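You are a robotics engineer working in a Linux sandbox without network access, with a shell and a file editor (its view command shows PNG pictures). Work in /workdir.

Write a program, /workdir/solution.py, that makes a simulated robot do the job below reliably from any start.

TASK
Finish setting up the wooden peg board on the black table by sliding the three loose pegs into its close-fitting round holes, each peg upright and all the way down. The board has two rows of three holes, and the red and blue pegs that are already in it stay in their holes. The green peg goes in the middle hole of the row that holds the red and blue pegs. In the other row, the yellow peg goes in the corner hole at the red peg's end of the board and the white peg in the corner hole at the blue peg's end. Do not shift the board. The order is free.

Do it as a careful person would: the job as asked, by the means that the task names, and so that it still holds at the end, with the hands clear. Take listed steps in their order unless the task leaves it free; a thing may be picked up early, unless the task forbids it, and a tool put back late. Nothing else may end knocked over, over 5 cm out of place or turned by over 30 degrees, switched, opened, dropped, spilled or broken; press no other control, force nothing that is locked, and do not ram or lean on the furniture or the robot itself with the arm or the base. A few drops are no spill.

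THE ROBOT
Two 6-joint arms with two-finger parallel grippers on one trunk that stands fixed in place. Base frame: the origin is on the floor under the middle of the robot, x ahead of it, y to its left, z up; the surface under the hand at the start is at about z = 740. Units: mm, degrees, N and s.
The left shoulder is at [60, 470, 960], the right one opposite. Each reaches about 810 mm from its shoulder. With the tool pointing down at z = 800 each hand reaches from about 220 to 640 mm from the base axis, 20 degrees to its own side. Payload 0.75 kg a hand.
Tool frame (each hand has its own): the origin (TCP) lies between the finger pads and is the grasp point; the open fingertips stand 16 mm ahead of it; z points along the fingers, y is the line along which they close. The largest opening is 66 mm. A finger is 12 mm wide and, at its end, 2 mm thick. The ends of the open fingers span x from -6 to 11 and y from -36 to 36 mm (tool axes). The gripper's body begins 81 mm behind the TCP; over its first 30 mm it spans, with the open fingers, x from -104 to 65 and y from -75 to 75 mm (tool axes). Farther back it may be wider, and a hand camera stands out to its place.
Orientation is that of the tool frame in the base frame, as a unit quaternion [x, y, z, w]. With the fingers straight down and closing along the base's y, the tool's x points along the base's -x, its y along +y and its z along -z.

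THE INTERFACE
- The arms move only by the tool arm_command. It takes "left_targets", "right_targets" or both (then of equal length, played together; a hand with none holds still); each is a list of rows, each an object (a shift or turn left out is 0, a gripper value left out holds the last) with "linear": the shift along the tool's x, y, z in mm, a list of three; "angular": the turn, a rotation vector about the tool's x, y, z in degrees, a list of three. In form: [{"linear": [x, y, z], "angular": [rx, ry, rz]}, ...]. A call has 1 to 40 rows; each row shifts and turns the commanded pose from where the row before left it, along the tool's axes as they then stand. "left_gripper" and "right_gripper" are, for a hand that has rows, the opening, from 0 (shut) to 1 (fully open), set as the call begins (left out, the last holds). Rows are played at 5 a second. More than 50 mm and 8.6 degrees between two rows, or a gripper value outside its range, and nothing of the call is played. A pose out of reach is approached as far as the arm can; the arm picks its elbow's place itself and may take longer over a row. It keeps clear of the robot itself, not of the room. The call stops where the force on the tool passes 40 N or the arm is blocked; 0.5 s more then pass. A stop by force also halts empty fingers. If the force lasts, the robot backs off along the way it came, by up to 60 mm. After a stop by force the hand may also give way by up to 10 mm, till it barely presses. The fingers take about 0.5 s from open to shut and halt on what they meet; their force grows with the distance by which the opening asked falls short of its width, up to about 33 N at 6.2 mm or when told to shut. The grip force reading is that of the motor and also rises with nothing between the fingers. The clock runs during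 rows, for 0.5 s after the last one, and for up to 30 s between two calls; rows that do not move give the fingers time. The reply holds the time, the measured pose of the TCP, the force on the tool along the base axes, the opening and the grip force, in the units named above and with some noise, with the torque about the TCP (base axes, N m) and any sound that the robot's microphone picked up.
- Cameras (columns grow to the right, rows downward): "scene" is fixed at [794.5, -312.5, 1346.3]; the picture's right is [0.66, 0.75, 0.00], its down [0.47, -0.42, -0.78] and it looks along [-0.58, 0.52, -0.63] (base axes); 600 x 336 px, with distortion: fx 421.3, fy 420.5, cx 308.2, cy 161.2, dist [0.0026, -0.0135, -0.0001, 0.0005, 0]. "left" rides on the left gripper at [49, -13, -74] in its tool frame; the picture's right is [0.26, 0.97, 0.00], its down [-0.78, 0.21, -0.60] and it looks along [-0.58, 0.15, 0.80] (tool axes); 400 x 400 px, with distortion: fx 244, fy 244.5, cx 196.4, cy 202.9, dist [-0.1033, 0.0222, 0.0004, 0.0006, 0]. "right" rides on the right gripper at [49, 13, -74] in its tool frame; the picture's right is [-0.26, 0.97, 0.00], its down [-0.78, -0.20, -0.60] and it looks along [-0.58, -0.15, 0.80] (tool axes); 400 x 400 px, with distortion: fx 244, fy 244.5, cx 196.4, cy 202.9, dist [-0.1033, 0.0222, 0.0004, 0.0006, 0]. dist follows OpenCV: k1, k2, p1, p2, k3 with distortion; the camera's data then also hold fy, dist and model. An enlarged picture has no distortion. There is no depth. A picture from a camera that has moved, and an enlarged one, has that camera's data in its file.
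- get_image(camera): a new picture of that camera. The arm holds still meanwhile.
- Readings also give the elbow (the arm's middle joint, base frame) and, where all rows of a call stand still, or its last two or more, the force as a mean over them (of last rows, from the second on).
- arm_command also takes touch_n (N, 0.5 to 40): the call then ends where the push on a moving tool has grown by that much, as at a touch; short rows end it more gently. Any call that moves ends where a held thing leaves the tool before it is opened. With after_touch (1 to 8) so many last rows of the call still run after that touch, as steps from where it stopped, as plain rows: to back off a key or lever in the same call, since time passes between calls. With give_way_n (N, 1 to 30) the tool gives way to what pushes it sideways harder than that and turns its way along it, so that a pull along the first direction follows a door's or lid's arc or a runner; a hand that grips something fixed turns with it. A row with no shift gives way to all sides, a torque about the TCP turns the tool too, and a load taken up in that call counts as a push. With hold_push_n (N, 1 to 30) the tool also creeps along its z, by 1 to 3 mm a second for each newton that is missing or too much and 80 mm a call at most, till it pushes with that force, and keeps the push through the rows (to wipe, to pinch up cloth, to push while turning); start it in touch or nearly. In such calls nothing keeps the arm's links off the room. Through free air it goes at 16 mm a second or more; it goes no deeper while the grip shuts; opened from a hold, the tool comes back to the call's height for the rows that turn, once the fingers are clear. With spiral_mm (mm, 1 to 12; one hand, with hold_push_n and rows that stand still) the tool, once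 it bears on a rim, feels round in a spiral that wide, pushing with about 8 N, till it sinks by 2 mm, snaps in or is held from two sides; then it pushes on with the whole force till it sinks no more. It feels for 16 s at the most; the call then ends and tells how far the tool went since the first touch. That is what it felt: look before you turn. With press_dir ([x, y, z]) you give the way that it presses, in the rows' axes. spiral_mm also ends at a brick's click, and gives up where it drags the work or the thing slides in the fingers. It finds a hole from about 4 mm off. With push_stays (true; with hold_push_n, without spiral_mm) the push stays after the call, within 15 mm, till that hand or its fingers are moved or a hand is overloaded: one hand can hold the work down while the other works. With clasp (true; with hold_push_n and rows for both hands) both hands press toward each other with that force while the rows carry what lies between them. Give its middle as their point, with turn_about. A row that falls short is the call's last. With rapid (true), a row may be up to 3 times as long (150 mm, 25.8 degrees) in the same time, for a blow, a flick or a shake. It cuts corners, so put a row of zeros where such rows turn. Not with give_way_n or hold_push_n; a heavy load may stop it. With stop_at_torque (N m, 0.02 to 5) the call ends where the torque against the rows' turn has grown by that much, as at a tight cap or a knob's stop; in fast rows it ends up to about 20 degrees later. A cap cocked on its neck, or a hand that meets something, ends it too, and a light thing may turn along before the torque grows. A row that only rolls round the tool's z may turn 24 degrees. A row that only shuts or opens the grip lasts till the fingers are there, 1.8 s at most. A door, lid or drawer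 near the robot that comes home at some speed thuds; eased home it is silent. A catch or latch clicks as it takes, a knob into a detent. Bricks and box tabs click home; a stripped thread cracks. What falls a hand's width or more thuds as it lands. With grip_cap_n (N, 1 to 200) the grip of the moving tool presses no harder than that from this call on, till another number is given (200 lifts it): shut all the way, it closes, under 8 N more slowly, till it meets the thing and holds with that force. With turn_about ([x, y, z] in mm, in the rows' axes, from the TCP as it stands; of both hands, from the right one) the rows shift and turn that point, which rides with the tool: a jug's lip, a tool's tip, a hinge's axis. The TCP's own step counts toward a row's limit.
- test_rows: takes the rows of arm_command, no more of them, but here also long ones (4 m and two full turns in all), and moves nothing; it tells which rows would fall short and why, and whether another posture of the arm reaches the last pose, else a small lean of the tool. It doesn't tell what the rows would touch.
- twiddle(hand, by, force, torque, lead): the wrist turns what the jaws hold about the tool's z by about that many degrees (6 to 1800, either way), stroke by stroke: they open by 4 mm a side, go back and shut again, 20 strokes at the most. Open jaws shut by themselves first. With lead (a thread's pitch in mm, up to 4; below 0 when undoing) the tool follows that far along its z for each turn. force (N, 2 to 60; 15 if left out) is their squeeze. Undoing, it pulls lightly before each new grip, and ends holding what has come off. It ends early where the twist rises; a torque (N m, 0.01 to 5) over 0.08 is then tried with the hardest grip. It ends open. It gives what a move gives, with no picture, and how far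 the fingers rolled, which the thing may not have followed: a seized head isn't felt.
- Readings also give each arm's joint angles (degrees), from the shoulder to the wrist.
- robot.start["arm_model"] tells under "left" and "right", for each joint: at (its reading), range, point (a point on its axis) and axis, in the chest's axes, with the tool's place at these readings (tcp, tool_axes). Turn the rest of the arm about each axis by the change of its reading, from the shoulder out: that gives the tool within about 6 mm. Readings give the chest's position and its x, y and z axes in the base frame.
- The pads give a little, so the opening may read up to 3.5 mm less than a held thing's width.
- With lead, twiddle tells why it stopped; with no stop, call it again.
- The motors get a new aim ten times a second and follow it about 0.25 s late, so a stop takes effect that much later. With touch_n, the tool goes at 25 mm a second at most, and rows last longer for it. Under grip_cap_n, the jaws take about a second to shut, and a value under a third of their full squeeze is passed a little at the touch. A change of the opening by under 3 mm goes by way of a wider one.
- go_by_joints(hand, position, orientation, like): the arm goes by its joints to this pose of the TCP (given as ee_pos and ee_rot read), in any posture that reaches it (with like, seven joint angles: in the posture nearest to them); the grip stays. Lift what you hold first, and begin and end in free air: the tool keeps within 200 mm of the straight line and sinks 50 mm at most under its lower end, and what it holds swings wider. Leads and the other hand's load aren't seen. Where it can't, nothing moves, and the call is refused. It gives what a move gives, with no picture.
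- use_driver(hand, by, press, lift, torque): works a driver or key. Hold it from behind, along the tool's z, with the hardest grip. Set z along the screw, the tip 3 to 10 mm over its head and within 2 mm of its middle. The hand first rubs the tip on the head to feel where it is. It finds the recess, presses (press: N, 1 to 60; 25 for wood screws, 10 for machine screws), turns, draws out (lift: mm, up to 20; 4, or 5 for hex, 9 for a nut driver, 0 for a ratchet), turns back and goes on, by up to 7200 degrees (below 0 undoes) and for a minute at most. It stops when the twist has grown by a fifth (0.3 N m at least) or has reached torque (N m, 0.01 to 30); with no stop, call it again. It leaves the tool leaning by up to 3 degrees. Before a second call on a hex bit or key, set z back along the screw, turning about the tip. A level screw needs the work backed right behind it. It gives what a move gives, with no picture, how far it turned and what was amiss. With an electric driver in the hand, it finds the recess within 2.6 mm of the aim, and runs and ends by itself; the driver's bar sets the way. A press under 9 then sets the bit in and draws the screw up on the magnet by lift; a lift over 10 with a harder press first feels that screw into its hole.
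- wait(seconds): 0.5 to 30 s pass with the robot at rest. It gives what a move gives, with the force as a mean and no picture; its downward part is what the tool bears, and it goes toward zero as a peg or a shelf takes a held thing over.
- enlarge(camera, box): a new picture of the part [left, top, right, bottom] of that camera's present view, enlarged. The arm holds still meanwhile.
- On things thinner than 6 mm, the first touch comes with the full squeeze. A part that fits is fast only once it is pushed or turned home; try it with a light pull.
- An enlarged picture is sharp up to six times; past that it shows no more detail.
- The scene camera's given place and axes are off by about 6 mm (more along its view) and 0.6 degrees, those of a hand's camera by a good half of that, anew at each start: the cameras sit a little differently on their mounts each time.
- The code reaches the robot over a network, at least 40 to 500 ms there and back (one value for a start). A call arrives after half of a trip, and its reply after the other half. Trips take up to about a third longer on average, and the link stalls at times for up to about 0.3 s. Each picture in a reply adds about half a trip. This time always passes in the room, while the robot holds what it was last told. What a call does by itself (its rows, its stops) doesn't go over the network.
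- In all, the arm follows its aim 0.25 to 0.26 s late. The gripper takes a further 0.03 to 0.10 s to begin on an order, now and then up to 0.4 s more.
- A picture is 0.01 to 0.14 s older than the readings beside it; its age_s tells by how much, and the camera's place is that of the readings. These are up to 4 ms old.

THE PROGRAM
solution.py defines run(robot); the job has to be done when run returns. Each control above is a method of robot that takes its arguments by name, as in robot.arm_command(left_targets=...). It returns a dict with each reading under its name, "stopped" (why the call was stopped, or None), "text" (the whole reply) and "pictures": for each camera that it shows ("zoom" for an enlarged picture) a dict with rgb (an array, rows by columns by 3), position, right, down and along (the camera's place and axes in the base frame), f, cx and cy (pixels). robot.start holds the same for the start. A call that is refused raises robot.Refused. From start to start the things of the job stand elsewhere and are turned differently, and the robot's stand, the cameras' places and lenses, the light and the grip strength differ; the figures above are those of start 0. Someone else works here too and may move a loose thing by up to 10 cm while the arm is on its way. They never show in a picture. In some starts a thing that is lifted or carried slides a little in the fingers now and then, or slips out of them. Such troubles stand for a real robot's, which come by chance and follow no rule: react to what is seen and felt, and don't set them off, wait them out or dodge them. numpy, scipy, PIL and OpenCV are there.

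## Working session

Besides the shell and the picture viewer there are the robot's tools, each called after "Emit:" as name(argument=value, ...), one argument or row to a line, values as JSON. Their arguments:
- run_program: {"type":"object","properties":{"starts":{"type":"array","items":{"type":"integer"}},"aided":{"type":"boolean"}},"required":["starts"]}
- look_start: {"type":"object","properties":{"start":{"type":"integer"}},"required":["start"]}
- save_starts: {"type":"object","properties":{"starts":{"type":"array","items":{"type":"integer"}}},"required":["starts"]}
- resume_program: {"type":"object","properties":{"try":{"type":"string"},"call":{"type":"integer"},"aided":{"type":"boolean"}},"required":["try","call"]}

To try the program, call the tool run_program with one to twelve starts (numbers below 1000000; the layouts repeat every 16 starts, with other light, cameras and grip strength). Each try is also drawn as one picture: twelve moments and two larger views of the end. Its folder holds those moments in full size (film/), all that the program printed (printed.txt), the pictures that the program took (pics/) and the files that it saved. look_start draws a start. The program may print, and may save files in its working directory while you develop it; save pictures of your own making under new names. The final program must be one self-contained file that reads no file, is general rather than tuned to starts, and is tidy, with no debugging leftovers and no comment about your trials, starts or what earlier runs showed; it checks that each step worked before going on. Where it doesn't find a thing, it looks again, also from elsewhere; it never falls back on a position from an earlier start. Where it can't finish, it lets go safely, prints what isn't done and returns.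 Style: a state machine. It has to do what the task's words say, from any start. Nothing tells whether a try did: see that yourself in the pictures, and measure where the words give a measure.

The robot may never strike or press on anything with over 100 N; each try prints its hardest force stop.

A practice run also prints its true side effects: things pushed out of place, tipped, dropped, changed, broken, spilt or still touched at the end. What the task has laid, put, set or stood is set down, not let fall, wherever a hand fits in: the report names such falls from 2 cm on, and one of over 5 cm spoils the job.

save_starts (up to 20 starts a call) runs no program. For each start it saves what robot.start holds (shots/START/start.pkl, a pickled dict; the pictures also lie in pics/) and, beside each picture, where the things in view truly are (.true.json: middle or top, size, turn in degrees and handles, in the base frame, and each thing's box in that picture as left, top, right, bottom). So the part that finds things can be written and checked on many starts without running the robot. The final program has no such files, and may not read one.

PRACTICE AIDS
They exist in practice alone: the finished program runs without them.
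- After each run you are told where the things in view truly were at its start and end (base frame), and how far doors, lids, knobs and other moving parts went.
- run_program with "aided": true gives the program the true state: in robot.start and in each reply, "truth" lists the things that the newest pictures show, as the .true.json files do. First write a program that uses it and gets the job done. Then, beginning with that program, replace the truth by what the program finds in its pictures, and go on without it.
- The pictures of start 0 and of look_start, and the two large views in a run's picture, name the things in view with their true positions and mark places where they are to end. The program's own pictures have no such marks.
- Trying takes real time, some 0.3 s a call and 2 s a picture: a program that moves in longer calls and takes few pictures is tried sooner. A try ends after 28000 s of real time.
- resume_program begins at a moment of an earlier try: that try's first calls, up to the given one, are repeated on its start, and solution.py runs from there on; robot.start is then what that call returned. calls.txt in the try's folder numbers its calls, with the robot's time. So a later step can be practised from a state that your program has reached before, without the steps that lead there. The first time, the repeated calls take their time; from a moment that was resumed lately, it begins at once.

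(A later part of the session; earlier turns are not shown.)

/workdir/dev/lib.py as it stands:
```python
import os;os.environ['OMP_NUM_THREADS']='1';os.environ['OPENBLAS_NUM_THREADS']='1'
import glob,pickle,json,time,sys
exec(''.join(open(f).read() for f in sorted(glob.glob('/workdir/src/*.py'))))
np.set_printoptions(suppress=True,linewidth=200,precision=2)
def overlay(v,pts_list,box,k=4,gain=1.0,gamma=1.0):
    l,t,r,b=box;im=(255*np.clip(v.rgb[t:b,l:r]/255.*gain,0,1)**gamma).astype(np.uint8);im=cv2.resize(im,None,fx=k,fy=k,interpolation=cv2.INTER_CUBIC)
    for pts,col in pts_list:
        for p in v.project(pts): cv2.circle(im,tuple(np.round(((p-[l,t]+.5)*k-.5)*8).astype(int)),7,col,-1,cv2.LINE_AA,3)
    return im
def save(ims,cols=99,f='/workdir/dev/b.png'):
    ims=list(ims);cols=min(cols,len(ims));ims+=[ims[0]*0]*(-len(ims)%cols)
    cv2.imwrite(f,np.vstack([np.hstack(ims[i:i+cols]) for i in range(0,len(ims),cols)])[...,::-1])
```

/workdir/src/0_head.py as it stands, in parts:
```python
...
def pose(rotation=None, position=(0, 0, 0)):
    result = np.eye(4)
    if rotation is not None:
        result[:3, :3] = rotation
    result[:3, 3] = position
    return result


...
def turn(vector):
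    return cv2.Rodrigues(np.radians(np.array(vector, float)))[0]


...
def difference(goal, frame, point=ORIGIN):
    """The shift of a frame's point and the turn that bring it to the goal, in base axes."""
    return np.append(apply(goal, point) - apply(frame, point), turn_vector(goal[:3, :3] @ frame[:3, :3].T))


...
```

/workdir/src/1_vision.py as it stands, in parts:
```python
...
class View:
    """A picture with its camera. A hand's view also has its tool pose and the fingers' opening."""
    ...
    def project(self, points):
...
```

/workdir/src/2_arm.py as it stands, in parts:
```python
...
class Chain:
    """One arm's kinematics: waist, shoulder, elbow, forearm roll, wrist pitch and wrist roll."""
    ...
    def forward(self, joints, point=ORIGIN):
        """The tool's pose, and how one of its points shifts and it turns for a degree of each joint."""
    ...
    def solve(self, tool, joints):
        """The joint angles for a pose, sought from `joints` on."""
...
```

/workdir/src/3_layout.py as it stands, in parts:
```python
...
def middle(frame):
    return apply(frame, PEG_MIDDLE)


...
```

```bash
cd /workdir; grep -l spiral dev/*.py; cat dev/exp4.py; cat dev/an_j.py; ls runs/006_start0 runs/008_start0; cat runs/006_start0/trace.txt | cut -c1-170 | head -150
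```

```text
def _run(robot):
    Arm._read0 = Arm._read
    def rd(self, reply):
        self._read0(reply); self.joints = np.array(reply[f"{self.side}_joint angles"])[Chain.JOINTS]
    Arm._read = rd
    L, A = Arm(robot, "left"), Arm(robot, "right")
    L.travel(pose(tool_rotation(0, 0), [330, 450, 1000]))
    g = np.array([400, 2, 880.]); T = pose(tool_rotation(bearing(g - A.chain.shoulder), 15), g); P = np.array([12.6, 0, 47.6])
    A.travel(shifted(T, 40 * UP)); A.travel(T); A._play([A.joints.copy()])
    u = heading(bearing(g - A.chain.shoulder)); B = np.array([u, np.cross(UP, u), UP])
    rng = np.random.default_rng(1); q0 = A.joints.copy(); W = np.array([0, 0, 0, .7, 1, 0]); ALL = np.array([.8, 2.6, 1.4, .7, 1, 1.4])
    def err(aim): return B @ (apply(A.reading, P) - apply(A.chain.forward(aim)[0], P))
    dec = np.array([1.5, -1.3, 1.1, -.9, .75, -.6, .5, -.4, .3, -.2, 0])
    V = dict(back2=([1.2, 1.2, .6, 0], W), back1=([1.5, 1.5, 0], W), back5=([1.2, 1.2, .96, .72, .48, .24, 0], W), dec=(dec, W), dec2=(np.repeat([.9, -.7, .55, -.42, .3, -.2, 0], 2), W),
             decall=(dec, ALL), dec2all=(np.repeat([.8, -.65, .52, -.42, .3, -.2, 0], 2), ALL))
    for name, (shape, amp) in V.items():
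        E = []
        for i in range(7):
            aim = q0 + rng.uniform(-.5, .5, 6) * (amp > 0) * [.4, .4, .6, 1, 1, 1]
            A._play([aim + s * amp for s in shape]); E.append(err(aim))
        E = np.array(E); print(name, "mean", E.mean(0), "sd", E.std(0).round(2).tolist(), "rad", E[:, 0], "tan", E[:, 1])
    shape0 = np.repeat([.8, -.65, .52, -.42, .3, -.2, 0], 2)
    for name, speed, ff, dith in (("v10", 2, 1, 0), ("v25", 5, 1, 0), ("v10dith", 2, 1, .5), ("v10dithall", 2, 0, -.5)):
        o = []
        for depth in (4, 8, 14, 26):
            A._play([q0 + s * ALL for s in shape0]); p0 = apply(A.reading, P); T0 = A.chain.forward(q0)[0]
            n = max(1, round(depth / speed)); aims = []
            for k in range(1, n + 1):
                q = A.chain.solve(shifted(T0, -UP * depth * k / n), q0)
                aims.append(q + ff * np.array([0, .8, .2, 0, -.15, 0]) + (k < n) * (-1) ** k * (dith * W if dith > 0 else dith * ALL))
            A._play(aims); o.append((B @ (apply(A.reading, P) - p0)).round(1).tolist())
        print(name, o)
exec(open('/workdir/dev/lib.py').read())
run_,side,t0,t1=sys.argv[1],sys.argv[2],float(sys.argv[3]),float(sys.argv[4])
s=int(run_.split('start')[-1]);log=pickle.load(open(f'runs/{run_}/log.pkl','rb'))
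st=[e for k,e in log if k=='start'];st=st[0] if st else pickle.load(open(f'shots/{s}/start.pkl','rb'))
ch=Chain(st,side)
def rd(r):
    T=pose(Rotation.from_quat(r[side+'_ee_rot']).as_matrix(),r[side+'_ee_pos']);return T,ch.solve(T,np.array(r[side+'_joint angles'])[Chain.JOINTS])
T,q=rd(st);aim=q.copy();C=ch.forward(aim)[0]
f=lambda v:' '.join(f'{x:5.2f}' for x in v)
for k,e in log:
    if k!='call' or not (side+'_targets' in e['kw'] or e['name']=='wait'):continue
    a0,q0=aim,q
    for r in e['kw'].get(side+'_targets',[]):
        C=C@pose(turn(r.get('angular',[0,0,0])),r['linear']);aim=ch.solve(C,aim)
    T,q=rd(e['rep']);t=e['rep']['t']
    if t0<=t<=t1:print(f"{t:5.1f} {str(e['state'])[:3]} da {f(aim-a0)} |dq {f(q-q0)} |lead {f(aim-q)} |",np.round(apply(T,np.array([18,0,46])),1),np.round(e['rep'][side+'_ft_force']).astype(int))
runs/006_start0:
calls.txt
film
film.png
log.pkl
pics
printed.txt
solution.py
trace.txt

runs/008_start0:
calls.txt
film
film.png
log.pkl
pics
printed.txt
solution.py
trace.txt
[0] survey None None  
[11]     find_board v3 [409.2  62.7 766. ]
[11] inspect None left tcp [328.8 450.9 997.2] w 65.9 
[18]     fit_board v7 [429.6  52.5 763.8] n[-1.3 -1.5] yaw 0.6 ag 1.00
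[18]     fit_peg v7 green [449.8  49.2 744.7] d[-0.6  0.2 -1.3] ax[ 0.2 -0. ] ag 0.00
[18]     fit_peg v7 white [402.7   0.7 744.2] d[-0.3  0.2 -1.8] ax[-0.4  0.1] ag 0.00
[18]     fit_peg v7 yellow [401.1  97.3 744.4] d[-0.8  0.8 -1.6] ax[-0.3 -0.8] ag 0.00
[18]     find_board v13 [410.3  63.1 766. ]
[18] choose None left tcp [387.4  87.9 909.6] w 65.9 
[18]     loose {'green': ([520.0, -68.0, 770.0], 'up'), 'white': ([418.0, -89.0, 770.0], 'up'), 'yellow': ([443.0, 181.0, 770.0], 'up')} []
[18] inspect green right tcp [ 331.3 -450.2 1000.8] w 65.9 grip [19.3 -0.  45.2] 25.0
[32]     fit_board v18 [422.4  52.3 763.7] n[ 0.5 -0.9] yaw -2.2 ag 1.00
[32]     fit_peg v18 green [447.9  48.7 744.4] d[ 0.1 -0.3 -1.6] ax[-1.4  0.2] ag 0.00
[32]     fit_peg v18 white [397.1   2.2 744.5] d[-0.9 -0.7 -1.5] ax[-0.2  0.2] ag 0.00
[32]     fit_peg v18 yellow [401.4  98.3 744.7] d[-0.3 -0.6 -1.3] ax[-0.4  0.3] ag 0.00
[32]     find_board v24 [425.2  48.4 766. ]
[32] choose green right tcp [400.3  10.6 911.2] w 65.9 grip [19.3 -0.  45.2] 25.0
[32]     loose {'green': ([519.0, -66.0, 770.0], 'up'), 'white': ([416.0, -88.0, 770.0], 'up'), 'yellow': ([441.0, 184.0, 770.0], 'up')} []
[32] approach green right tcp [400.3  10.6 911.2] w 65.9 grip [19.3 -0.  45.2] 25.0
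[40]     fit_peg v29 green [517.8 -68.2 743.2] d[-2.7 -0.9  3.2] ax[-0.1 -0.6] ag 0.98
[40]     fit_peg v29 green [508.8 -72.9 754.8] d[-5.5 -2.1  5.3] ax[51.3 25.5] ag 0.56
[40]     fit_peg v29 green [509.8 -72.3 752.9] d[-1.6 -7.7  3.4] ax[51.4 25.2] ag 0.57
[40]     fit_peg v29 green [512.2 -72.  749.5] d[-6.   4.4 -0. ] ax[47.4 32.1] ag 0.58
[44]     fit_peg v36 green [517.8 -68.  742.8] d[ 0.   0.5 -0.4] ax[-0.2 -0.5] ag 0.97
[44]     fit_peg v36 green [517.8 -68.  742.9] d[-2.9 -1.2  2.9] ax[-0.2 -0.5] ag 0.96
[44]     fit_peg v36 green [505.1 -73.9 760.5] d[-14.2  -6.2  11. ] ax[52.3 23.4] ag 0.47
[44]     fit_peg v36 green [506.6 -73.1 757.6] d[ -9.8 -11.2   8.1] ax[52.3 23.4] ag 0.45
[44]     fit_peg v36 green [510.6 -73.3 752.4] d[-12.1  -0.5   2.9] ax[46.6 33.3] ag 0.43
[53]     fit_peg v47 green [518.  -67.6 742.3] d[ 0.3  0.6 -0.5] ax[-0.3 -0.4] ag 0.90
[53]     fit_peg v47 green [518.  -67.7 742.3] d[-3.1 -1.4  2.3] ax[-0.2 -0.4] ag 0.89
[53]     fit_peg v47 green [533.6 -56.7 746.8] d[ 2.5  5.3 -2.7] ax[47.4 32.2] ag 0.36
[53]     fit_peg v47 green [514.9 -68.9 759.3] d[-13.4 -11.8   9.8] ax[53.7 19.9] ag 0.36
[53] grasp green right tcp [516.1 -69.1 791.8] w 42.1 grip [19.3 -0.  45.2] 25.0
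[58] lift green right tcp [518.7 -69.8 792.3] w 17.9 grip [18.5 -0.  46. ] 24.4
[60]     fit_peg v56 green [518.4 -70.9 777.1] d[ 0.5 -0.6  0. ] ax[-1.   0.9] ag 0.96
[60]     fit_board v56 [433.3  49.9 758. ] n[-0. -0.] yaw -6.2 ag 0.00
[60] carry green right tcp [517.1 -71.  826.5] w 17.9 grip [18.6 -0.8 45.9] 23.5
[67]     fit_peg v62 green [494.2  -3.  785. ] d[-0.2 -0.1  0.1] ax[-0.5 -0. ] ag 0.95
[67]     fit_board v62 [425.6  53.7 768.4] n[ 0.4 -0.2] yaw -2.7 ag 1.00
[67] carry green right tcp [494.2  -4.8 832.3] w 17.9 grip [18.7 -0.7 45.7] 23.3
[72]     fit_peg v67 green [486.1  32.  784.2] d[-0.1 -0.   0. ] ax[-0.6  0. ] ag 0.95
[72]     fit_board v67 [424.2  53.2 765.9] n[-0.1  0. ] yaw -2.5 ag 1.00
[72] carry green right tcp [486.1  30.8 833.1] w 17.9 grip [18.7 -0.7 45.7] 23.3
[78]     fit_peg v73 green [447.   53.3 785.6] d[ 0.1  0.4 -0.1] ax[-0.3 -0.6] ag 0.89
[78]     fit_board v73 [423.2  51.8 766. ] n[-0.2  0. ] yaw -2.6 ag 1.00
[78] carry green right tcp [447.6  51.6 834.5] w 17.9 grip [18.4 -0.7 45.9] 22.9
[78] align green right tcp [447.6  51.6 834.5] w 17.9 grip [18.4 -0.7 45.9] 22.9
[93]     fit_peg v87 green [445.6  49.8 772.6] d[-0.  -0.3 -0.4] ax[0.2 1.5] ag 0.81
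[93]     fit_board v87 [423.1  51.6 766. ] n[-0.2 -0.1] yaw -2.7 ag 1.00
[108]     fit_peg v101 green [444.6  50.2 770.1] d[ 0.2  0.3 -0.4] ax[1.1 1.1] ag 0.86
[108]     fit_board v101 [422.9  51.6 766.2] n[-0.  0.] yaw -2.8 ag 1.00
[122]     fit_peg v115 green [444.1  48.7 768.7] d[-0.  -0.  -0.1] ax[1.1 1.4] ag 0.85
[122]     fit_board v115 [423.1  51.8 765.9] n[-0.1 -0. ] yaw -2.7 ag 1.00
[137]     fit_peg v129 green [445.3  50.8 772. ] d[-0.   0.1 -0.1] ax[0.9 0.2] ag 0.86
[137]     fit_board v129 [422.9  51.4 766.2] n[ 0.1 -0. ] yaw -2.8 ag 1.00
[137] insert green right tcp [446.3  47.2 822. ] w 17.9 grip [18.7 -0.8 46.9] 26.1
[137]     foot-mouth [-0.4  0.6  5.6] tilt [0.7 0.2]
[154] release green right tcp [445.1  47.  795.4] w 17.9 grip [18.7 -0.8 46.9] 26.1
[154]     foot-mouth [ -0.8   0.7 -21. ] tilt [-0.2 -0.2]
[154]     fit_peg v145 green [443.7  46.9 746.6] d[-1.2 -4.   1.1] ax[0.5 2. ] ag 0.80
[154]     seated: peg-seat [-3.3 -3.3  0.6] F [-17.1, -19.9, 5.4]
[162] inspect green right tcp [444.1  46.4 869.3] w 31.7 grip [18.7 -0.8 46.9] 26.1
[165]     fit_board v153 [420.6  49.4 763.5] n[-0.1  0.1] yaw -2.4 ag 1.00
[165]     fit_peg v153 green [443.   47.1 744.9] d[-1.3 -1.4 -1.1] ax[2.  1.7] ag 0.81
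[165]     fit_peg v153 white [393.7   1.9 744.5] d[-0.7 -0.6 -1.5] ax[-0.9 -0.3] ag 0.00
[165]     fit_peg v153 yellow [398.1  98.1 744.3] d[-0.2 -0.3 -1.7] ax[0.2 0.1] ag 0.00
[165]     find_board v159 [421.2  49.5 766. ]
[165] choose green right tcp [396.2  13.7 913.4] w 31.7 grip [18.7 -0.8 46.9] 26.1
[165]     loose {'white': ([415.0, -88.0, 770.0], 'up'), 'yellow': ([440.0, 184.0, 770.0], 'up')} ['green']
[165] approach white right tcp [396.2  13.7 913.4] w 31.7 grip [12.6 -0.  47.6] 15.0
[173]     fit_peg v164 white [414.7 -88.6 745.8] d[-2.8 -2.   5.8] ax[-0.4 -0.3] ag 0.99
[173]     fit_peg v164 white [407.8 -95.  757.1] d[-1.4  1.6  7.6] ax[41.4 39.6] ag 0.31
[173]     fit_peg v164 white [407.9 -94.4 756.7] d[ 3.1 -3.2  7.2] ax[45.4 34.9] ag 0.31
[173]     fit_peg v164 white [270.7  12.9 734. ] d[-4.6 10.8 -6. ] ax[0.1 0.1] ag 0.05
[177]     fit_peg v171 white [415.3 -87.9 743.2] d[ 0.8  0.8 -2.5] ax[-0.1 -0. ] ag 0.98
[177]     fit_peg v171 white [415.3 -88.  743.3] d[-2.4 -1.6  3.3] ax[-0.2 -0. ] ag 0.98
[177]     fit_peg v171 white [411.8 -90.  742.4] d[ 2.9 -0.7 -7.1] ax[49.6 28.7] ag 0.45
[177]     fit_peg v171 white [411.9 -91.1 742.5] d[-1.   3.5 -7. ] ax[41.7 39.3] ag 0.37
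[177]     fit_peg v171 white [411.7 -89.5 741.4] d[ 5.9 -6.2 -8.1] ax[50. 28.] ag 0.44
[182]     fit_peg v179 white [415.9 -87.9 742.1] d[ 0.7  0.1 -1.1] ax[-0.2  0. ] ag 0.97
[182]     fit_peg v179 white [416.  -87.9 742.1] d[-2.4 -1.6  2.1] ax[-0.2  0. ] ag 0.96
[182]     fit_peg v179 white [405.8 -93.1 758.9] d[-13.1  -9.8   9.4] ax[50.9 26.4] ag 0.44
[182]     fit_peg v179 white [411.3 -92.1 755.6] d[-11.3  -4.    6.1] ax[41.7 39.3] ag 0.40
[182]     fit_peg v179 white [410.9 -90.4 753.8] d[ -4.9 -12.5   4.3] ax[50.9 26.2] ag 0.40
[182] grasp white right tcp [415.8 -87.4 795.1] w 41.5 grip [12.6 -0.  47.6] 15.0
[193] lift white right tcp [415.3 -87.6 790.5] w 17.4 grip [12.  -0.1 47.2] 14.1
[197]     fit_peg v195 white [415.7 -85.4 784.8] d[ 0.5  0.  -1.8] ax[-0.5 -0.6] ag 0.97
[197]     fit_board v195 [427.5  51.  767.3] n[ 0.1 -0. ] yaw -2.7 ag 1.00
[197] carry white right tcp [415.8 -85.9 833.3] w 17.4 grip [12.1 -0.5 49. ] 13.5
[204]     fit_peg v201 white [403.8 -16.4 784.9] d[ 0.2  0.2 -0.3] ax[0.1 0.5] ag 0.83
[204]     fit_board v201 [423.9  49.8 765.7] n[-0.3 -0.1] yaw -2.9 ag 1.00
[204] carry white right tcp [404.5 -16.4 835.9] w 17.4 grip [11.9 -0.5 49.3] 13.6
[208]     fit_peg v206 white [395.3   5.7 786.3] d[ 0.2 -0.1 -0.4] ax[0.1 0.4] ag 0.95
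[208]     fit_board v206 [422.5  49.4 766.1] n[-0.  0.] yaw -2.9 ag 1.00
[208] carry white right tcp [395.5   5.1 837.2] w 17.4 grip [11.9 -0.7 49.7] 14.3
[208] align white right tcp [395.5   5.1 837.2] w 17.4 grip [11.9 -0.7 49.7] 14.3
[212]     fit_peg v211 white [398.6   6.4 755.1] d[  3.4   3.6 -15.7] ax[-3.3 -4. ] ag 0.75
[212]     fit_board v211 [422.5  49.4 766. ] n[-0. -0.] yaw -2.9 ag 0.00
[212]     fit_board v211 [419.5  48.4 766. ] n[-0. -0.] yaw -0.9 ag 0.00
[227]     fit_peg v226 white [396.    3.9 758.6] d[  1.6   1.7 -12. ] ax[-2.5 -2.3] ag 0.63
[227]     fit_board v226 [422.5  49.4 766. ] n[-0. -0.] yaw -2.9 ag 0.00
[227]     fit_board v226 [418.5  47.9 766. ] n[-0. -0.] yaw -0.9 ag 0.00
[242]     fit_peg v241 white [393.8   1.  767.4] d[-0.8 -1.1 -4.9] ax[0.2 0.7] ag 0.71
[242]     fit_board v241 [421.5  49.1 765.8] n[-0.1  0.1] yaw -2.7 ag 1.00
[257]     fit_peg v255 white [392.3   0.2 773.6] d[-1.3 -2.8  2.1] ax[1.7 3.6] ag 0.61
[257]     fit_board v255 [421.2  49.6 765.7] n[0.  0.1] yaw -2.6 ag 1.00
[267]     fit_peg v265 white [396.6   7.2 789.9] d[ 2.3  3.9 17. ] ax[-1.7 -5.3] ag 0.56
[267]     fit_board v265 [421.4  49.9 766.4] n[ 0. -0.] yaw -2.6 ag 1.00
[279]     fit_peg v277 white [394.    2.2 764. ] d[-0.6 -1.1 -7.5] ax[0.5 1.2] ag 0.68
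[279]     fit_board v277 [421.4  49.8 766. ] n[-0. -0.] yaw -2.6 ag 0.00
[279]     fit_board v277 [422.4  45.8 761. ] n[-0. -0.] yaw -4.6 ag 0.00
[279] insert white right tcp [398.1   6.3 836.1] w 17.4 grip [ 9.8 -2.4 72. ] 5.3
[279]     foot-mouth [-0.6 -1.3 -2.3] tilt [0.5 1.3]
[293] release white right tcp [399.9   6.9 815. ] w 17.4 grip [ 9.8 -2.4 72. ] 5.3
[293]     foot-mouth [  2.8   2.3 -23.6] tilt [-0.8 -1. ]
[293]     fit_peg v291 white [394.8   0.6 737.8] d[-2.6 -4.7 -4.9] ax[2.3 3.8] ag 0.68
[293]     seated: peg-seat [-0.5 -2.3 -8.2] F [16.4, 18.8, 8.8]
[300] inspect white right tcp [397.5   4.8 877.5] w 31.5 grip [ 9.8 -2.4 72. ] 5.3
[302]     fit_board v299 [420.5  50.9 763.1] n[-0.9 -0.8] yaw -2.0 ag 1.00
[302]     fit_peg v299 green [441.2  46.8 747.4] d[-1.1 -1.2  1.4] ax[1.2 0.1] ag 0.70
[302]     fit_peg v299 white [391.4  -0.  744.9] d[-1.2 -1.8 -1.1] ax[ 0.2 -0.2] ag 0.57
[302]     fit_peg v299 yellow [396.   97.2 744.7] d[-0.1 -0.6 -1.3] ax[-0.4  0.1] ag 0.00
[302]     find_board v305 [420.5  50.5 766. ]
[302] choose white right tcp [392.6  12.5 912.1] w 31.5 grip [ 9.8 -2.4 72. ] 5.3
[302]     loose {'yellow': ([439.0, 182.0, 770.0], 'up')} ['green', 'white']
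[302] inspect yellow left tcp [331.3 450.9 998.5] w 65.9 grip [ 9.1 -0.  48.4] 10.0
[314]     fit_board v310 [423.8  48.6 766.1] n[-0.1  0.1] yaw 0.7 ag 1.00
[314]     fit_peg v310 green [445.1  49.4 748.1] d[-2.5  0.3  2.1] ax[ 1.1 -0.1] ag 0.71
[314]     fit_peg v310 white [401.1   1.4 743.9] d[ 0.9  0.8 -2.1] ax[2.3 0.7] ag 0.31
[314]     fit_peg v310 yellow [398.2  96.8 744.5] d[-0.8  0.3 -1.5] ax[-0.4  0.3] ag 0.00
[314]     find_board v316 [417.6  48.3 766. ]
[314] choose yellow left tcp [393.4  75.3 909.6] w 65.9 grip [ 9.1 -0.  48.4] 10.0
[314]     loose {'yellow': ([445.0, 182.0, 770.0], 'up'), 'white': ([416.0, 13.0, 776.0], 'LYING')} ['green']
[314] approach yellow left tcp [393.4  75.3 909.6] w 65.9 grip [ 9.1 -0.  48.4] 10.0
[322]     fit_peg v321 yellow [444.1 178.6 743.6] d[-2.   0.9  3.6] ax[-0.3  0.5] ag 0.98
[322]     fit_peg v321 yellow [493.3 156.6 745.4] d[ 8.3  1.6 -4.1] ax[-52.3  23.4] ag 0.34
[322]     fit_peg v321 yellow [487.2 147.8 750.6] d[ 7.5 -0.8  1.1] ax[-46.7  33.2] ag 0.32
[322]     fit_peg v321 yellow [493.3 156.5 745.4] d[ 5.  -6.5 -4.1] ax[-52.2  23.6] ag 0.34
[326]     fit_peg v328 yellow [444.  178.4 742.4] d[ 0.1 -0.4 -1.2] ax[-0.5  0.7] ag 0.97
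[326]     fit_peg v328 yellow [444.1 178.4 742.3] d[-1.1  0.3  2.3] ax[-0.5  0.7] ag 0.97
[326]     fit_peg v328 yellow [490.3 161.1 756.4] d[1.9 7.4 6.9] ax[-53.6  20.2] ag 0.42
[326]     fit_peg v328 yellow [491.2 160.7 754.1] d[-0.3 -1.2  4.6] ax[-53.6  20.2] ag 0.40
[326]     fit_peg v328 yellow [487.7 147.6 747.1] d[ 4.8  0.8 -2.4] ax[-46.9  32.9] ag 0.37
[334]     fit_peg v339 yellow [444.6 178.1 741.1] d[ 0.8 -0.6 -1.2] ax[-0.3  0.5] ag 0.94
[334]     fit_peg v339 yellow [444.6 178.1 741.1] d[-0.9  0.   1.1] ax[-0.2  0.5] ag 0.94
[334]     fit_peg v339 yellow [487.4 148.9 755.7] d[-10.3  -1.    6.2] ax[-47.4  32.2] ag 0.44
[334]     fit_peg v339 yellow [491.9 163.9 757.6] d[-9.3  5.3  8.1] ax[-54.8  16.7] ag 0.45
[334]     fit_peg v339 yellow [484.8 150.6 757.4] d[-6.9  7.7  7.9] ax[-47.2  32.5] ag 0.45
[334] grasp yellow left tcp [444.4 178.6 790.2] w 41.9 grip [ 9.1 -0.  48.4] 10.0
[339] lift yellow left tcp [444.8 178.7 790. ] w 17.3 grip [ 7.8 -0.1 48.5] 9.3
```

```bash
cd /workdir; cat > dev/rp3.py <<'E'
exec(open('/workdir/dev/lib.py').read())
def load(run):
    log=pickle.load(open(f'/workdir/runs/{run}/log.pkl','rb'))
    return log
def mkview(d,camera=None):
    cam=d['camera'] if camera is None else camera
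    v=View(dict(rgb=d['rgb'],f=d['focal'][0],fy=d['focal'][1],cx=d['centre'][0],cy=d['centre'][1],dist=d['dist'],right=cam[:3,0],down=cam[:3,1],along=cam[:3,2],position=cam[:3,3]))
    v.tool,v.opening=d['tool'],d['opening'];return v
E
cat > dev/q2.py <<'E'
exec(open('/workdir/dev/rp3.py').read())
log=load('006_start0')
ims=[]
fits=[e for k,e in log if k=='fit_peg' and e['state'] in('carry','align','lift')]
print([(e['view'],e['args'][0]) for e in fits])
for e in fits:
    if e['view'] in (87,206,211,226) or (e['args'][0]=='yellow' and len(ims)<8 and e['state']=='align'):
        v=mkview(log[e['view']][1]);c=v.project(middle(e['args'][1])).astype(int)
        box=(c[0]-65,c[1]-75,c[0]+65,c[1]+75)
        ims.append(overlay(v,[],box,3))
save(ims,4)
E
python3 dev/q2.py
```

```text
[(56, 'green'), (62, 'green'), (67, 'green'), (73, 'green'), (87, 'green'), (101, 'green'), (115, 'green'), (129, 'green'), (195, 'white'), (201, 'white'), (206, 'white'), (211, 'white'), (226, 'white'), (241, 'white'), (255, 'white'), (265, 'white'), (277, 'white'), (350, 'yellow'), (355, 'yellow'), (360, 'yellow'), (374, 'yellow'), (382, 'yellow'), (392, 'yellow'), (406, 'yellow'), (413, 'yellow'), (419, 'yellow')]
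```

View /workdir/dev/b.png

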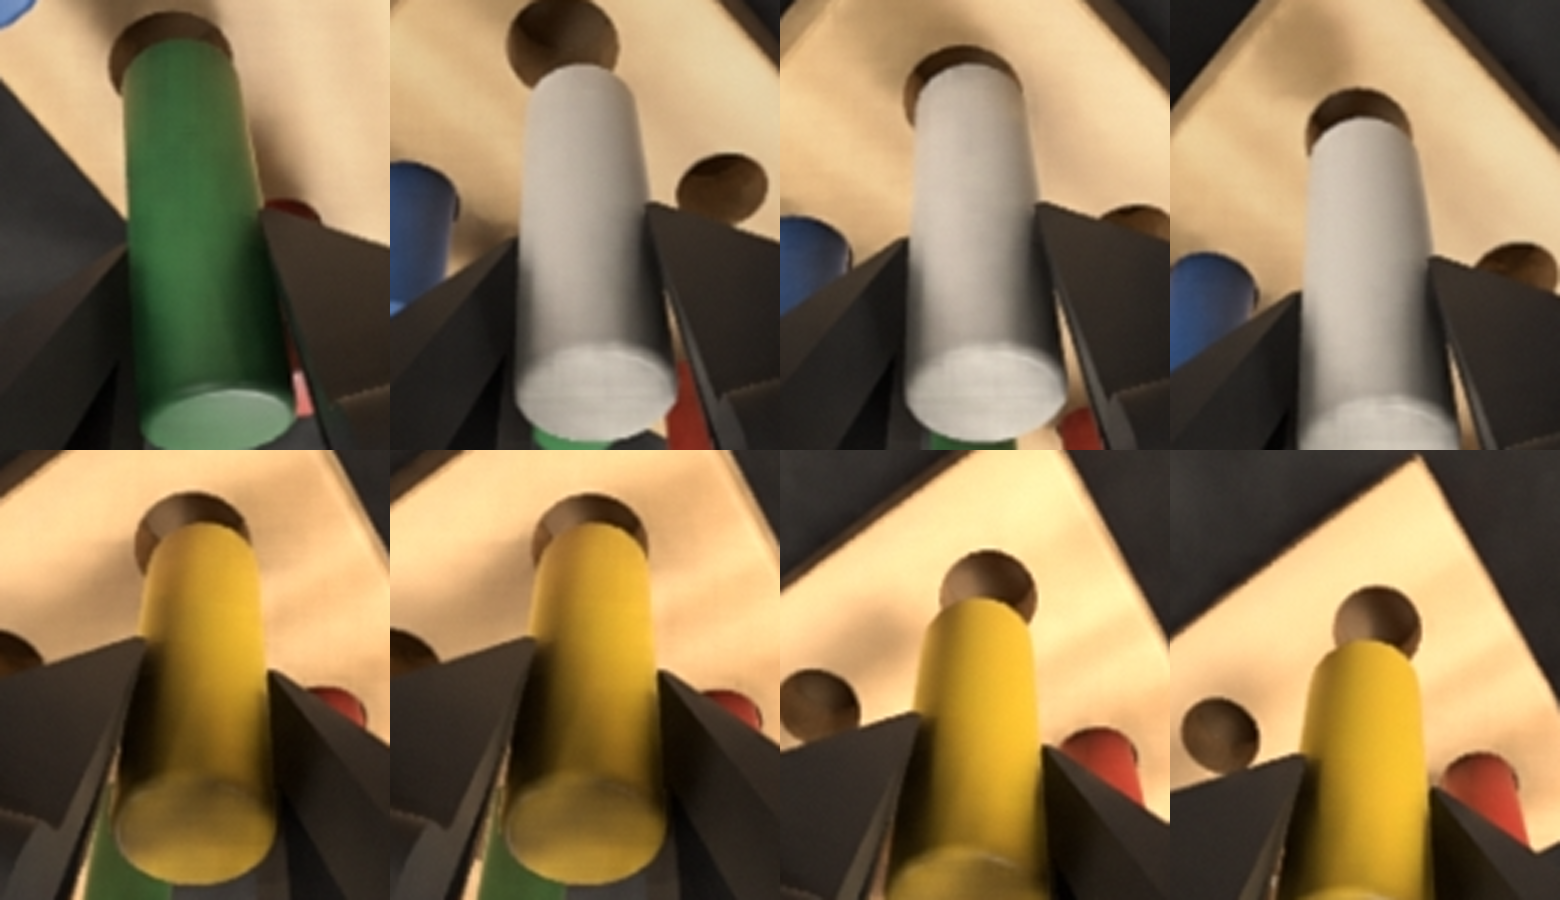

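```bash
cd /workdir; cat runs/008_start0/printed.txt | cut -c1-260; python3 - <<'E'
import pickle
s=pickle.load(open('shots/0/start.pkl','rb'))
print(s['arm_model']['right'])
E
python3 dev/an_j.py 006_start0 right 120 156
```

```text
back2 mean [0.2 0.9 1.7] sd [1.04, 0.7, 0.59] rad [-2.1  0.7 -0.2  1.4  0.2  0.4  0.8] tan [0.6 0.1 0.1 1.2 2.1 1.  1.6]
back1 mean [0.1 1.4 1. ] sd [1.59, 0.49, 1.6] rad [ 2.4  1.  -2.4 -1.  -1.3  1.5  0.7] tan [1.3 1.4 2.1 0.4 1.3 1.6 1.5]
back5 mean [-1.1  1.3 -1.6] sd [1.03, 0.72, 1.83] rad [-0.2  0.8 -0.8 -1.5 -1.4 -2.5 -1.9] tan [1.9 0.4 0.7 0.4 1.2 2.4 1.8]
dec mean [-1.5  1.3 -3.9] sd [0.44, 0.37, 0.68] rad [-1.6 -2.  -1.9 -1.6 -1.6 -1.  -0.7] tan [1.  0.6 1.7 1.6 1.6 1.2 1.4]
dec2 mean [-0.8  1.1 -2.6] sd [0.68, 0.55, 0.47] rad [-0.6 -0.8 -2.  -0.  -0.  -0.5 -1.4] tan [2.  0.4 0.9 1.  0.7 1.9 1.2]
decall mean [-0.8  0.8 -5.4] sd [1.19, 0.87, 2.23] rad [-1.7  0.  -2.8 -0.5 -1.1 -0.5  1.2] tan [ 1.4  1.7  0.3  1.2  1.6 -0.8  0.1]
dec2all mean [-1.2  0.8 -5.3] sd [1.6, 0.62, 2.23] rad [-4.  -0.8 -2.4 -0.7  1.4 -0.2 -1.8] tan [ 0.4  1.2  1.1  0.1 -0.1  1.3  1.7]
v10 [[2.1, 1.5, -1.5], [3.7, -0.6, -1.1], [2.3, -0.2, -9.0], [1.5, -0.4, -18.4]]
v25 [[0.6, -0.2, -0.4], [1.0, -0.4, -2.9], [0.8, -0.3, -7.4], [1.2, 0.1, -20.3]]
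v10dith [[0.5, -0.3, -2.6], [-2.5, 0.8, -8.9], [-0.1, -0.6, -8.3], [-1.6, 2.4, -26.2]]
v10dithall [[-1.3, 1.3, -2.6], [-0.8, -0.6, -3.6], [2.7, -1.3, -5.3], [5.5, -2.6, -14.0]]
 | calls 85 pics 0 t 270 real 129
{'at': [53.64, 25.2, 0.0, 62.77, 0.04, 92.86, 53.53], 'range': [[-175.0, 175.0], [-104.0, 70.0], [0.0, 0.0], [2.0, 178.0], [-175.0, 175.0], [-105.0, 126.0], [-175.0, 175.0]], 'point': [[60.0, -470.0, -48.1], [60.0, -470.0, 0.0], [60.0, -470.0, 0.0], [167.7, -323.7, 246.1], [286.2, -162.8, 253.1], [345.4, -82.3, 256.7], [344.5, -83.5, 151.9]], 'axis': [[0.0, 0.0, 1.0], [-0.8053, 0.5929, 0.0], [0.0, 0.0, 0.0], [-0.8053, 0.5929, 0.0], [0.5925, 0.8048, 0.0353], [-0.8053, 0.5928, 0.0007], [-0.0092, -0.0113, -0.9999]], 'slides': [False, False, False, False, False, False, False], 'tcp': [343.7, -84.6, 57.0], 'tool_axes': [[-1.0, -0.001, 0.0084], [-0.0011, 0.9999, -0.0113], [-0.0084, -0.0113, -0.9999]]}
121.0 ali da -0.00 -0.00  0.00 -0.27  0.39  0.36 |dq -0.01 -0.05  0.09  0.01 -0.04 -0.03 |lead  0.06 -0.96  0.58 -0.12 -0.35  0.32 | [445.5  51.7 772.6] [-6 -8 -2]
122.2 ali da  0.00  0.00 -0.00 -0.02  0.06  0.03 |dq  0.03 -0.09  0.77 -0.03 -0.23  0.08 |lead  0.03 -0.88 -0.19 -0.11 -0.06  0.28 | [443.6  49.6 768.9] [16 19 -2]
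126.4 ali da -0.51 -0.00 -0.39  1.44  0.01 -3.30 |dq -0.48 -0.20  0.04  1.16 -0.12 -2.79 |lead -0.00 -0.67 -0.62  0.17  0.07 -0.24 | [446.5  49.9 772.2] [-10 -11  -4]
127.5 ali da  0.39  0.00 -0.00 -0.03 -0.52  0.39 |dq  0.31  0.09 -0.36 -0.14 -0.04  0.23 |lead  0.08 -0.76 -0.26  0.28 -0.41 -0.08 | [445.2  53.  773.4] [ 0  1 -2]
128.7 ali da -0.00 -0.00  0.00 -0.57  0.42  0.66 |dq  0.02 -0.00 -0.35 -0.42  0.37  0.72 |lead  0.06 -0.75  0.10  0.12 -0.36 -0.15 | [445.9  52.5 774.9] [-12 -13  -2]
129.9 ali da  0.00  0.00  0.70  0.19 -0.51 -0.23 |dq -0.00  0.00  0.68  0.11 -0.76 -0.19 |lead  0.07 -0.76  0.11  0.20 -0.11 -0.18 | [445.8  52.  771.5] [14 15  0]
131.1 ali da -0.44  0.00  0.00  0.85  0.24 -1.32 |dq -0.22  0.05 -0.09  0.81  0.26 -1.52 |lead -0.15 -0.81  0.21  0.24 -0.12  0.01 | [445.6  52.1 772. ] [7 9 0]
132.3 ali da -0.00 -0.00  0.00 -0.26  0.08  0.35 |dq -0.02  0.03  0.23 -0.11 -0.04  0.14 |lead -0.13 -0.83 -0.02  0.09 -0.01  0.21 | [445.3  50.8 770.2] [ 8  9 -2]
133.5 ali da  0.00  0.00 -0.96  0.25  0.27  0.02 |dq -0.11 -0.06 -1.20  0.21  0.64  0.10 |lead -0.02 -0.78  0.22  0.13 -0.39  0.13 | [448.   53.8 777.9] [-6 -7  0]
134.7 ali da  0.00 -0.00  1.07  0.40 -0.46 -0.89 |dq -0.01 -0.09  1.33  0.34 -0.89 -0.82 |lead -0.01 -0.69 -0.03  0.19  0.05  0.06 | [446.   51.8 771.8] [15 16 -1]
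135.9 ali da -0.00  0.00 -0.00  0.12  0.10  0.23 |dq  0.02 -0.00 -0.08  0.21  0.30  0.07 |lead -0.02 -0.69  0.05  0.10 -0.15  0.22 | [444.6  52.  772.2] [-6 -8 -2]
137.1 ali da -0.00  0.00 -0.00 -0.28 -0.21  0.12 |dq -0.00 -0.04  0.05 -0.16 -0.07  0.31 |lead -0.02 -0.65 -0.00 -0.02 -0.29  0.02 | [445.   51.7 772.2] [ 5  5 -1]
141.2 ins da  0.00 -0.00  0.89  0.24 -0.69 -1.19 |dq -0.09  0.10  0.69  0.48 -0.58 -1.27 |lead  0.07 -0.75  0.20 -0.26 -0.40  0.11 | [444.4  50.7 767.8] [-5 -4 -2]
142.4 ins da  0.00  0.00  0.77  0.32 -1.10 -0.68 |dq  0.02 -0.08  0.61  0.03 -0.95 -0.32 |lead  0.05 -0.68  0.36  0.02 -0.54 -0.26 | [445.3  51.1 765.9] [15 16  2]
143.7 ins da -0.00  0.00  0.65  0.17 -0.84 -0.11 |dq -0.01 -0.09  0.28  0.10 -0.48 -0.33 |lead  0.06 -0.59  0.73  0.09 -0.90 -0.03 | [446.1  51.6 765.9] [12 13  1]
144.8 ins da  0.32 -0.00  0.50 -0.73 -0.60  1.31 |dq  0.05  0.09  1.38 -0.09 -1.67  0.51 |lead  0.33 -0.67 -0.15 -0.55  0.17  0.77 | [446.   50.1 757.9] [17 18 -1]
146.0 ins da  0.00  1.37 -1.16  0.37  0.76 -0.77 |dq  0.02  0.02 -0.64 -0.07  0.81 -0.39 |lead  0.31  0.67 -0.67 -0.10  0.11  0.39 | [445.7  50.6 760.7] [-19 -22   2]
147.2 ins da  0.15  0.29 -0.00 -0.43 -0.63  1.23 |dq  0.22  0.68 -0.84 -0.90  0.39  1.63 |lead  0.24  0.28  0.16  0.36 -0.90 -0.01 | [445.5  50.5 757.1] [-16 -20   4]
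148.4 ins da  0.00 -0.00  0.78  0.40 -1.02 -0.37 |dq -0.04  0.04  0.31  0.72 -1.25 -0.54 |lead  0.28  0.24  0.63  0.05 -0.67  0.16 | [447.2  53.7 756.8] [5 5 6]
149.6 ins da  0.00 -0.00  0.41 -0.15  0.29 -0.26 |dq  0.08  0.05  0.28 -0.20 -0.21 -0.07 |lead  0.20  0.19  0.76  0.09 -0.16 -0.03 | [446.5  53.  754.4] [-1 -2  3]
150.8 ins da -0.00  0.00  0.48 -0.16 -0.44  0.67 |dq  0.05  0.03  0.60 -0.15 -0.46  0.53 |lead  0.14  0.16  0.64  0.08 -0.15  0.11 | [445.5  51.6 750.7] [10  8  3]
152.0 ins da  0.00 -0.00  0.74  0.27 -1.05  0.01 |dq  0.02 -0.00  1.04  0.35 -1.17 -0.08 |lead  0.13  0.16  0.33 -0.00 -0.02  0.20 | [444.5  51.1 745.8] [11 11  4]
153.2 ins da  0.00 -0.00  1.10  0.29 -1.39  0.00 |dq  0.03 -0.40  1.02  0.26 -1.25  0.10 |lead  0.10  0.56  0.42  0.03 -0.17  0.10 | [445.   51.7 745.6] [16 16  7]
154.4 ins da -0.38  1.49 -2.94  0.35  2.42 -1.72 |dq -0.10  0.79 -1.76  0.03  1.86 -1.16 |lead -0.18  1.26 -0.77  0.36  0.39 -0.45 | [444.6  51.8 745.6] [-17 -20   5]
```

```bash
cd /workdir; cat > dev/an_t.py <<'E'
exec(open('/workdir/dev/lib.py').read())
D={}
for run_ in sys.argv[1:]:
  for side in ('left','right'):
    s=int(run_.split('start')[-1]);log=pickle.load(open(f'runs/{run_}/log.pkl','rb'))
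    st=[e for k,e in log if k=='start'];st=st[0] if st else pickle.load(open(f'shots/{s}/start.pkl','rb'))
    ch=Chain(st,side)
    def rd(r):
        T=pose(Rotation.from_quat(r[side+'_ee_rot']).as_matrix(),r[side+'_ee_pos']);return T,np.array(r[side+'_joint angles'])[Chain.JOINTS]
    T,q=rd(st);aim=q.copy();C=ch.forward(aim)[0];E=[]
    for k,e in log:
        if k!='call' or not (side+'_targets' in e['kw']):continue
        q0=q;A=[aim]
        for r in e['kw'].get(side+'_targets',[]):
            C=C@pose(turn(r.get('angular',[0,0,0])),r['linear']);aim=ch.solve(C,aim);A.append(aim)
        T,q=rd(e['rep']);E.append(difference(T,ch.forward(q)[0]))
        if e['rep']['stopped']:aim=q.copy();C=T;continue
        if len(A)<5:continue
        v=A[-2]-A[-3]
        for j in range(6):
            if abs(v[j])>.15 and (q-q0)[j]*np.sign(v[j])>1:D.setdefault((j,int(np.sign(v[j]))),[]).append((abs(v[j]),(aim-q)[j]))
    if E:print(side,'model err',np.abs(E).max(0),np.std(E,0))
for k in sorted(D):
    a=np.array(D[k]);print(k,len(a),'lead mean %.2f sd %.2f'%(a[:,1].mean(),a[:,1].std()),' '.join('%.1f:%.2f'%tuple(x) for x in a[a[:,0].argsort()][::max(1,len(a)//10)]))
E
python3 dev/an_t.py 006_start0
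```

```text
left model err [0.65 0.64 0.76 0.14 0.16 0.15] [0.24 0.26 0.29 0.05 0.06 0.05]
right model err [0.87 0.99 0.93 0.19 0.17 0.14] [0.29 0.26 0.35 0.06 0.06 0.06]
(0, -1) 17 lead mean 0.26 sd 0.35 1.3:-0.05 1.6:-0.38 2.5:-0.23 4.6:0.50 4.7:0.58 4.7:0.39 4.8:0.45 4.8:1.07 4.8:0.13 4.8:0.60 4.8:0.19 4.8:0.15 4.8:0.46 4.8:-0.04 4.8:-0.10 5.0:0.53 5.1:0.19
(0, 1) 20 lead mean 0.12 sd 0.12 0.4:0.09 0.7:0.14 0.9:0.03 1.0:0.29 1.2:0.30 1.3:0.18 1.3:-0.11 1.3:0.19 1.3:0.30 1.3:0.12
(1, -1) 24 lead mean -1.17 sd 0.44 0.4:-1.61 0.6:-1.85 0.7:-1.49 0.9:-1.65 1.0:-2.11 1.3:-1.05 1.4:-1.17 1.4:-0.72 1.4:-0.68 1.4:-0.96 1.5:-1.10 1.7:-0.94
(1, 1) 23 lead mean 0.54 sd 0.25 0.5:0.23 1.3:0.41 1.4:0.55 1.6:0.53 1.8:0.53 2.1:0.07 4.2:0.67 4.3:0.92 4.3:0.12 4.3:0.39 4.3:0.55 5.4:0.48
(2, -1) 26 lead mean -0.40 sd 0.37 0.4:-0.53 0.4:-0.40 0.8:-0.28 0.9:-0.65 1.1:-0.54 1.5:-0.13 3.1:-0.10 5.3:-0.36 6.1:-0.41 6.2:-0.96 6.2:-0.15 6.3:-0.35 6.3:-0.69
(2, 1) 17 lead mean 0.08 sd 0.37 0.3:0.45 0.3:0.06 0.3:-0.29 0.3:0.05 0.3:0.58 0.3:0.15 0.3:0.28 0.3:0.27 0.3:0.01 0.3:-0.22 0.4:-0.11 0.5:-0.00 0.5:-0.32 0.8:0.73 2.6:0.63 3.1:-0.69 4.0:-0.25
(3, -1) 4 lead mean -0.37 sd 0.28 0.2:-0.53 0.4:0.03 1.2:-0.71 1.5:-0.27
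(3, 1) 6 lead mean -0.02 sd 0.17 0.2:-0.26 0.2:-0.12 0.2:-0.15 0.7:0.25 0.8:0.10 1.4:0.05
(4, -1) 12 lead mean -0.12 sd 0.31 0.2:-0.14 0.2:-0.37 0.8:-0.22 0.9:-0.01 1.0:0.01 1.2:-0.08 1.2:-0.61 1.4:-0.17 2.0:0.18 2.4:0.39 2.5:0.26 3.3:-0.67
(4, 1) 24 lead mean 0.17 sd 0.31 0.4:0.22 0.6:0.07 1.1:0.48 1.3:-0.04 1.3:0.34 1.3:0.23 1.4:0.29 1.4:0.28 1.4:0.75 1.4:0.22 1.6:0.37 1.7:-0.29
(5, -1) 19 lead mean -0.10 sd 0.32 0.7:0.03 0.9:-0.07 1.7:-0.37 1.8:-0.50 1.8:-0.24 1.8:-0.39 1.8:-0.29 1.8:-0.19 1.8:-0.01 1.8:-0.09 1.8:-0.22 1.8:-0.39 1.8:-0.10 1.8:0.24 1.8:-0.20 2.1:-0.37 3.1:-0.14 5.0:0.87 5.1:0.44
(5, 1) 4 lead mean 0.28 sd 0.14 0.3:0.24 0.8:0.09 1.4:0.49 3.7:0.29
```

```bash
cd /workdir; ls shots/0 shots/0/pics; python3 - <<'E'
import json,glob
for s in range(16):
    f=glob.glob(f'shots/{s}/**/*scene*.true.json',recursive=True)[0]
    d=json.load(open(f))
    if s==0: print(json.dumps(d)[:1500])
    T=d if isinstance(d,list) else d.get('things',d)
    o=[]
    for t in T:
        p=t.get('middle') or t.get('top')
        o.append(f"{t['name'][:14]}({p[0]:.0f},{p[1]:.0f})" + (f"h{t['size'][2]:.0f}" if 'peg' not in t['name'] else ''))
    print(s,' '.join(x for x in o if not x.startswith(('red','blue'))))
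E
```

```text
shots/0:
pics
start.pkl

shots/0/pics:
000_left.json
000_left.png
000_left.true.json
000_right.json
000_right.png
000_right.true.json
000_scene.json
000_scene.png
000_scene.true.json
{"time_s": 0.0, "things": [{"name": "wooden peg", "centre": [518.0, -67.0, 770.0], "size": [19.0, 19.0, 60.0], "yaw": -159.0, "tilt": 0, "foot_top_z": [740.0, 800.0], "box": [303, 275, 316, 307]}, {"name": "back middle hole", "top": [448.0, 50.0, 746.0], "size": [21.0, 21.0], "yaw": -90.0}, {"name": "wooden peg", "centre": [444.0, 180.0, 770.0], "size": [19.0, 19.0, 60.0], "yaw": -90.0, "tilt": 0, "foot_top_z": [740.0, 800.0], "box": [371, 179, 384, 207]}, {"name": "front left hole", "top": [400.0, 98.0, 746.0], "size": [21.0, 21.0], "yaw": -90.0}, {"name": "wooden peg", "centre": [416.0, -88.0, 770.0], "size": [19.0, 19.0, 60.0], "yaw": 5.0, "tilt": 0, "foot_top_z": [740.0, 800.0], "box": [253, 243, 266, 274]}, {"name": "front right hole", "top": [400.0, 2.0, 746.0], "size": [21.0, 21.0], "yaw": -90.0}, {"name": "wooden peg", "centre": [448.0, 2.0, 776.0], "size": [19.0, 19.0, 60.0], "yaw": -90.0, "tilt": 0, "foot_top_z": [746.0, 806.0], "box": [306, 224, 318, 248]}, {"name": "peg board", "centre": [424.0, 50.0, 753.0], "size": [150.0, 100.0, 26.0], "yaw": -90.0, "tilt": 0, "foot_top_z": [740.0, 766.0], "box": [274, 190, 369, 269]}, {"name": "wooden peg", "centre": [448.0, 98.0, 776.0], "size": [19.0, 19.0, 60.0], "yaw": -90.0, "tilt": 0, "foot_top_z": [746.0, 806.0], "box": [345, 198, 356, 221]}, {"name": "tumbler", "centre": [595.0, 130.0, 786.0], "size": [80.0, 78.0, 92.0], "yaw": -90.0, "tilt": 0, "foot_top_z": [740.0, 832.0], "box": [402, 211, 457, 280]}]}Traceback (most recent call last):
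  File "<stdin>", line 10, in <module>
TypeError: 'NoneType' object is not subscriptable
```

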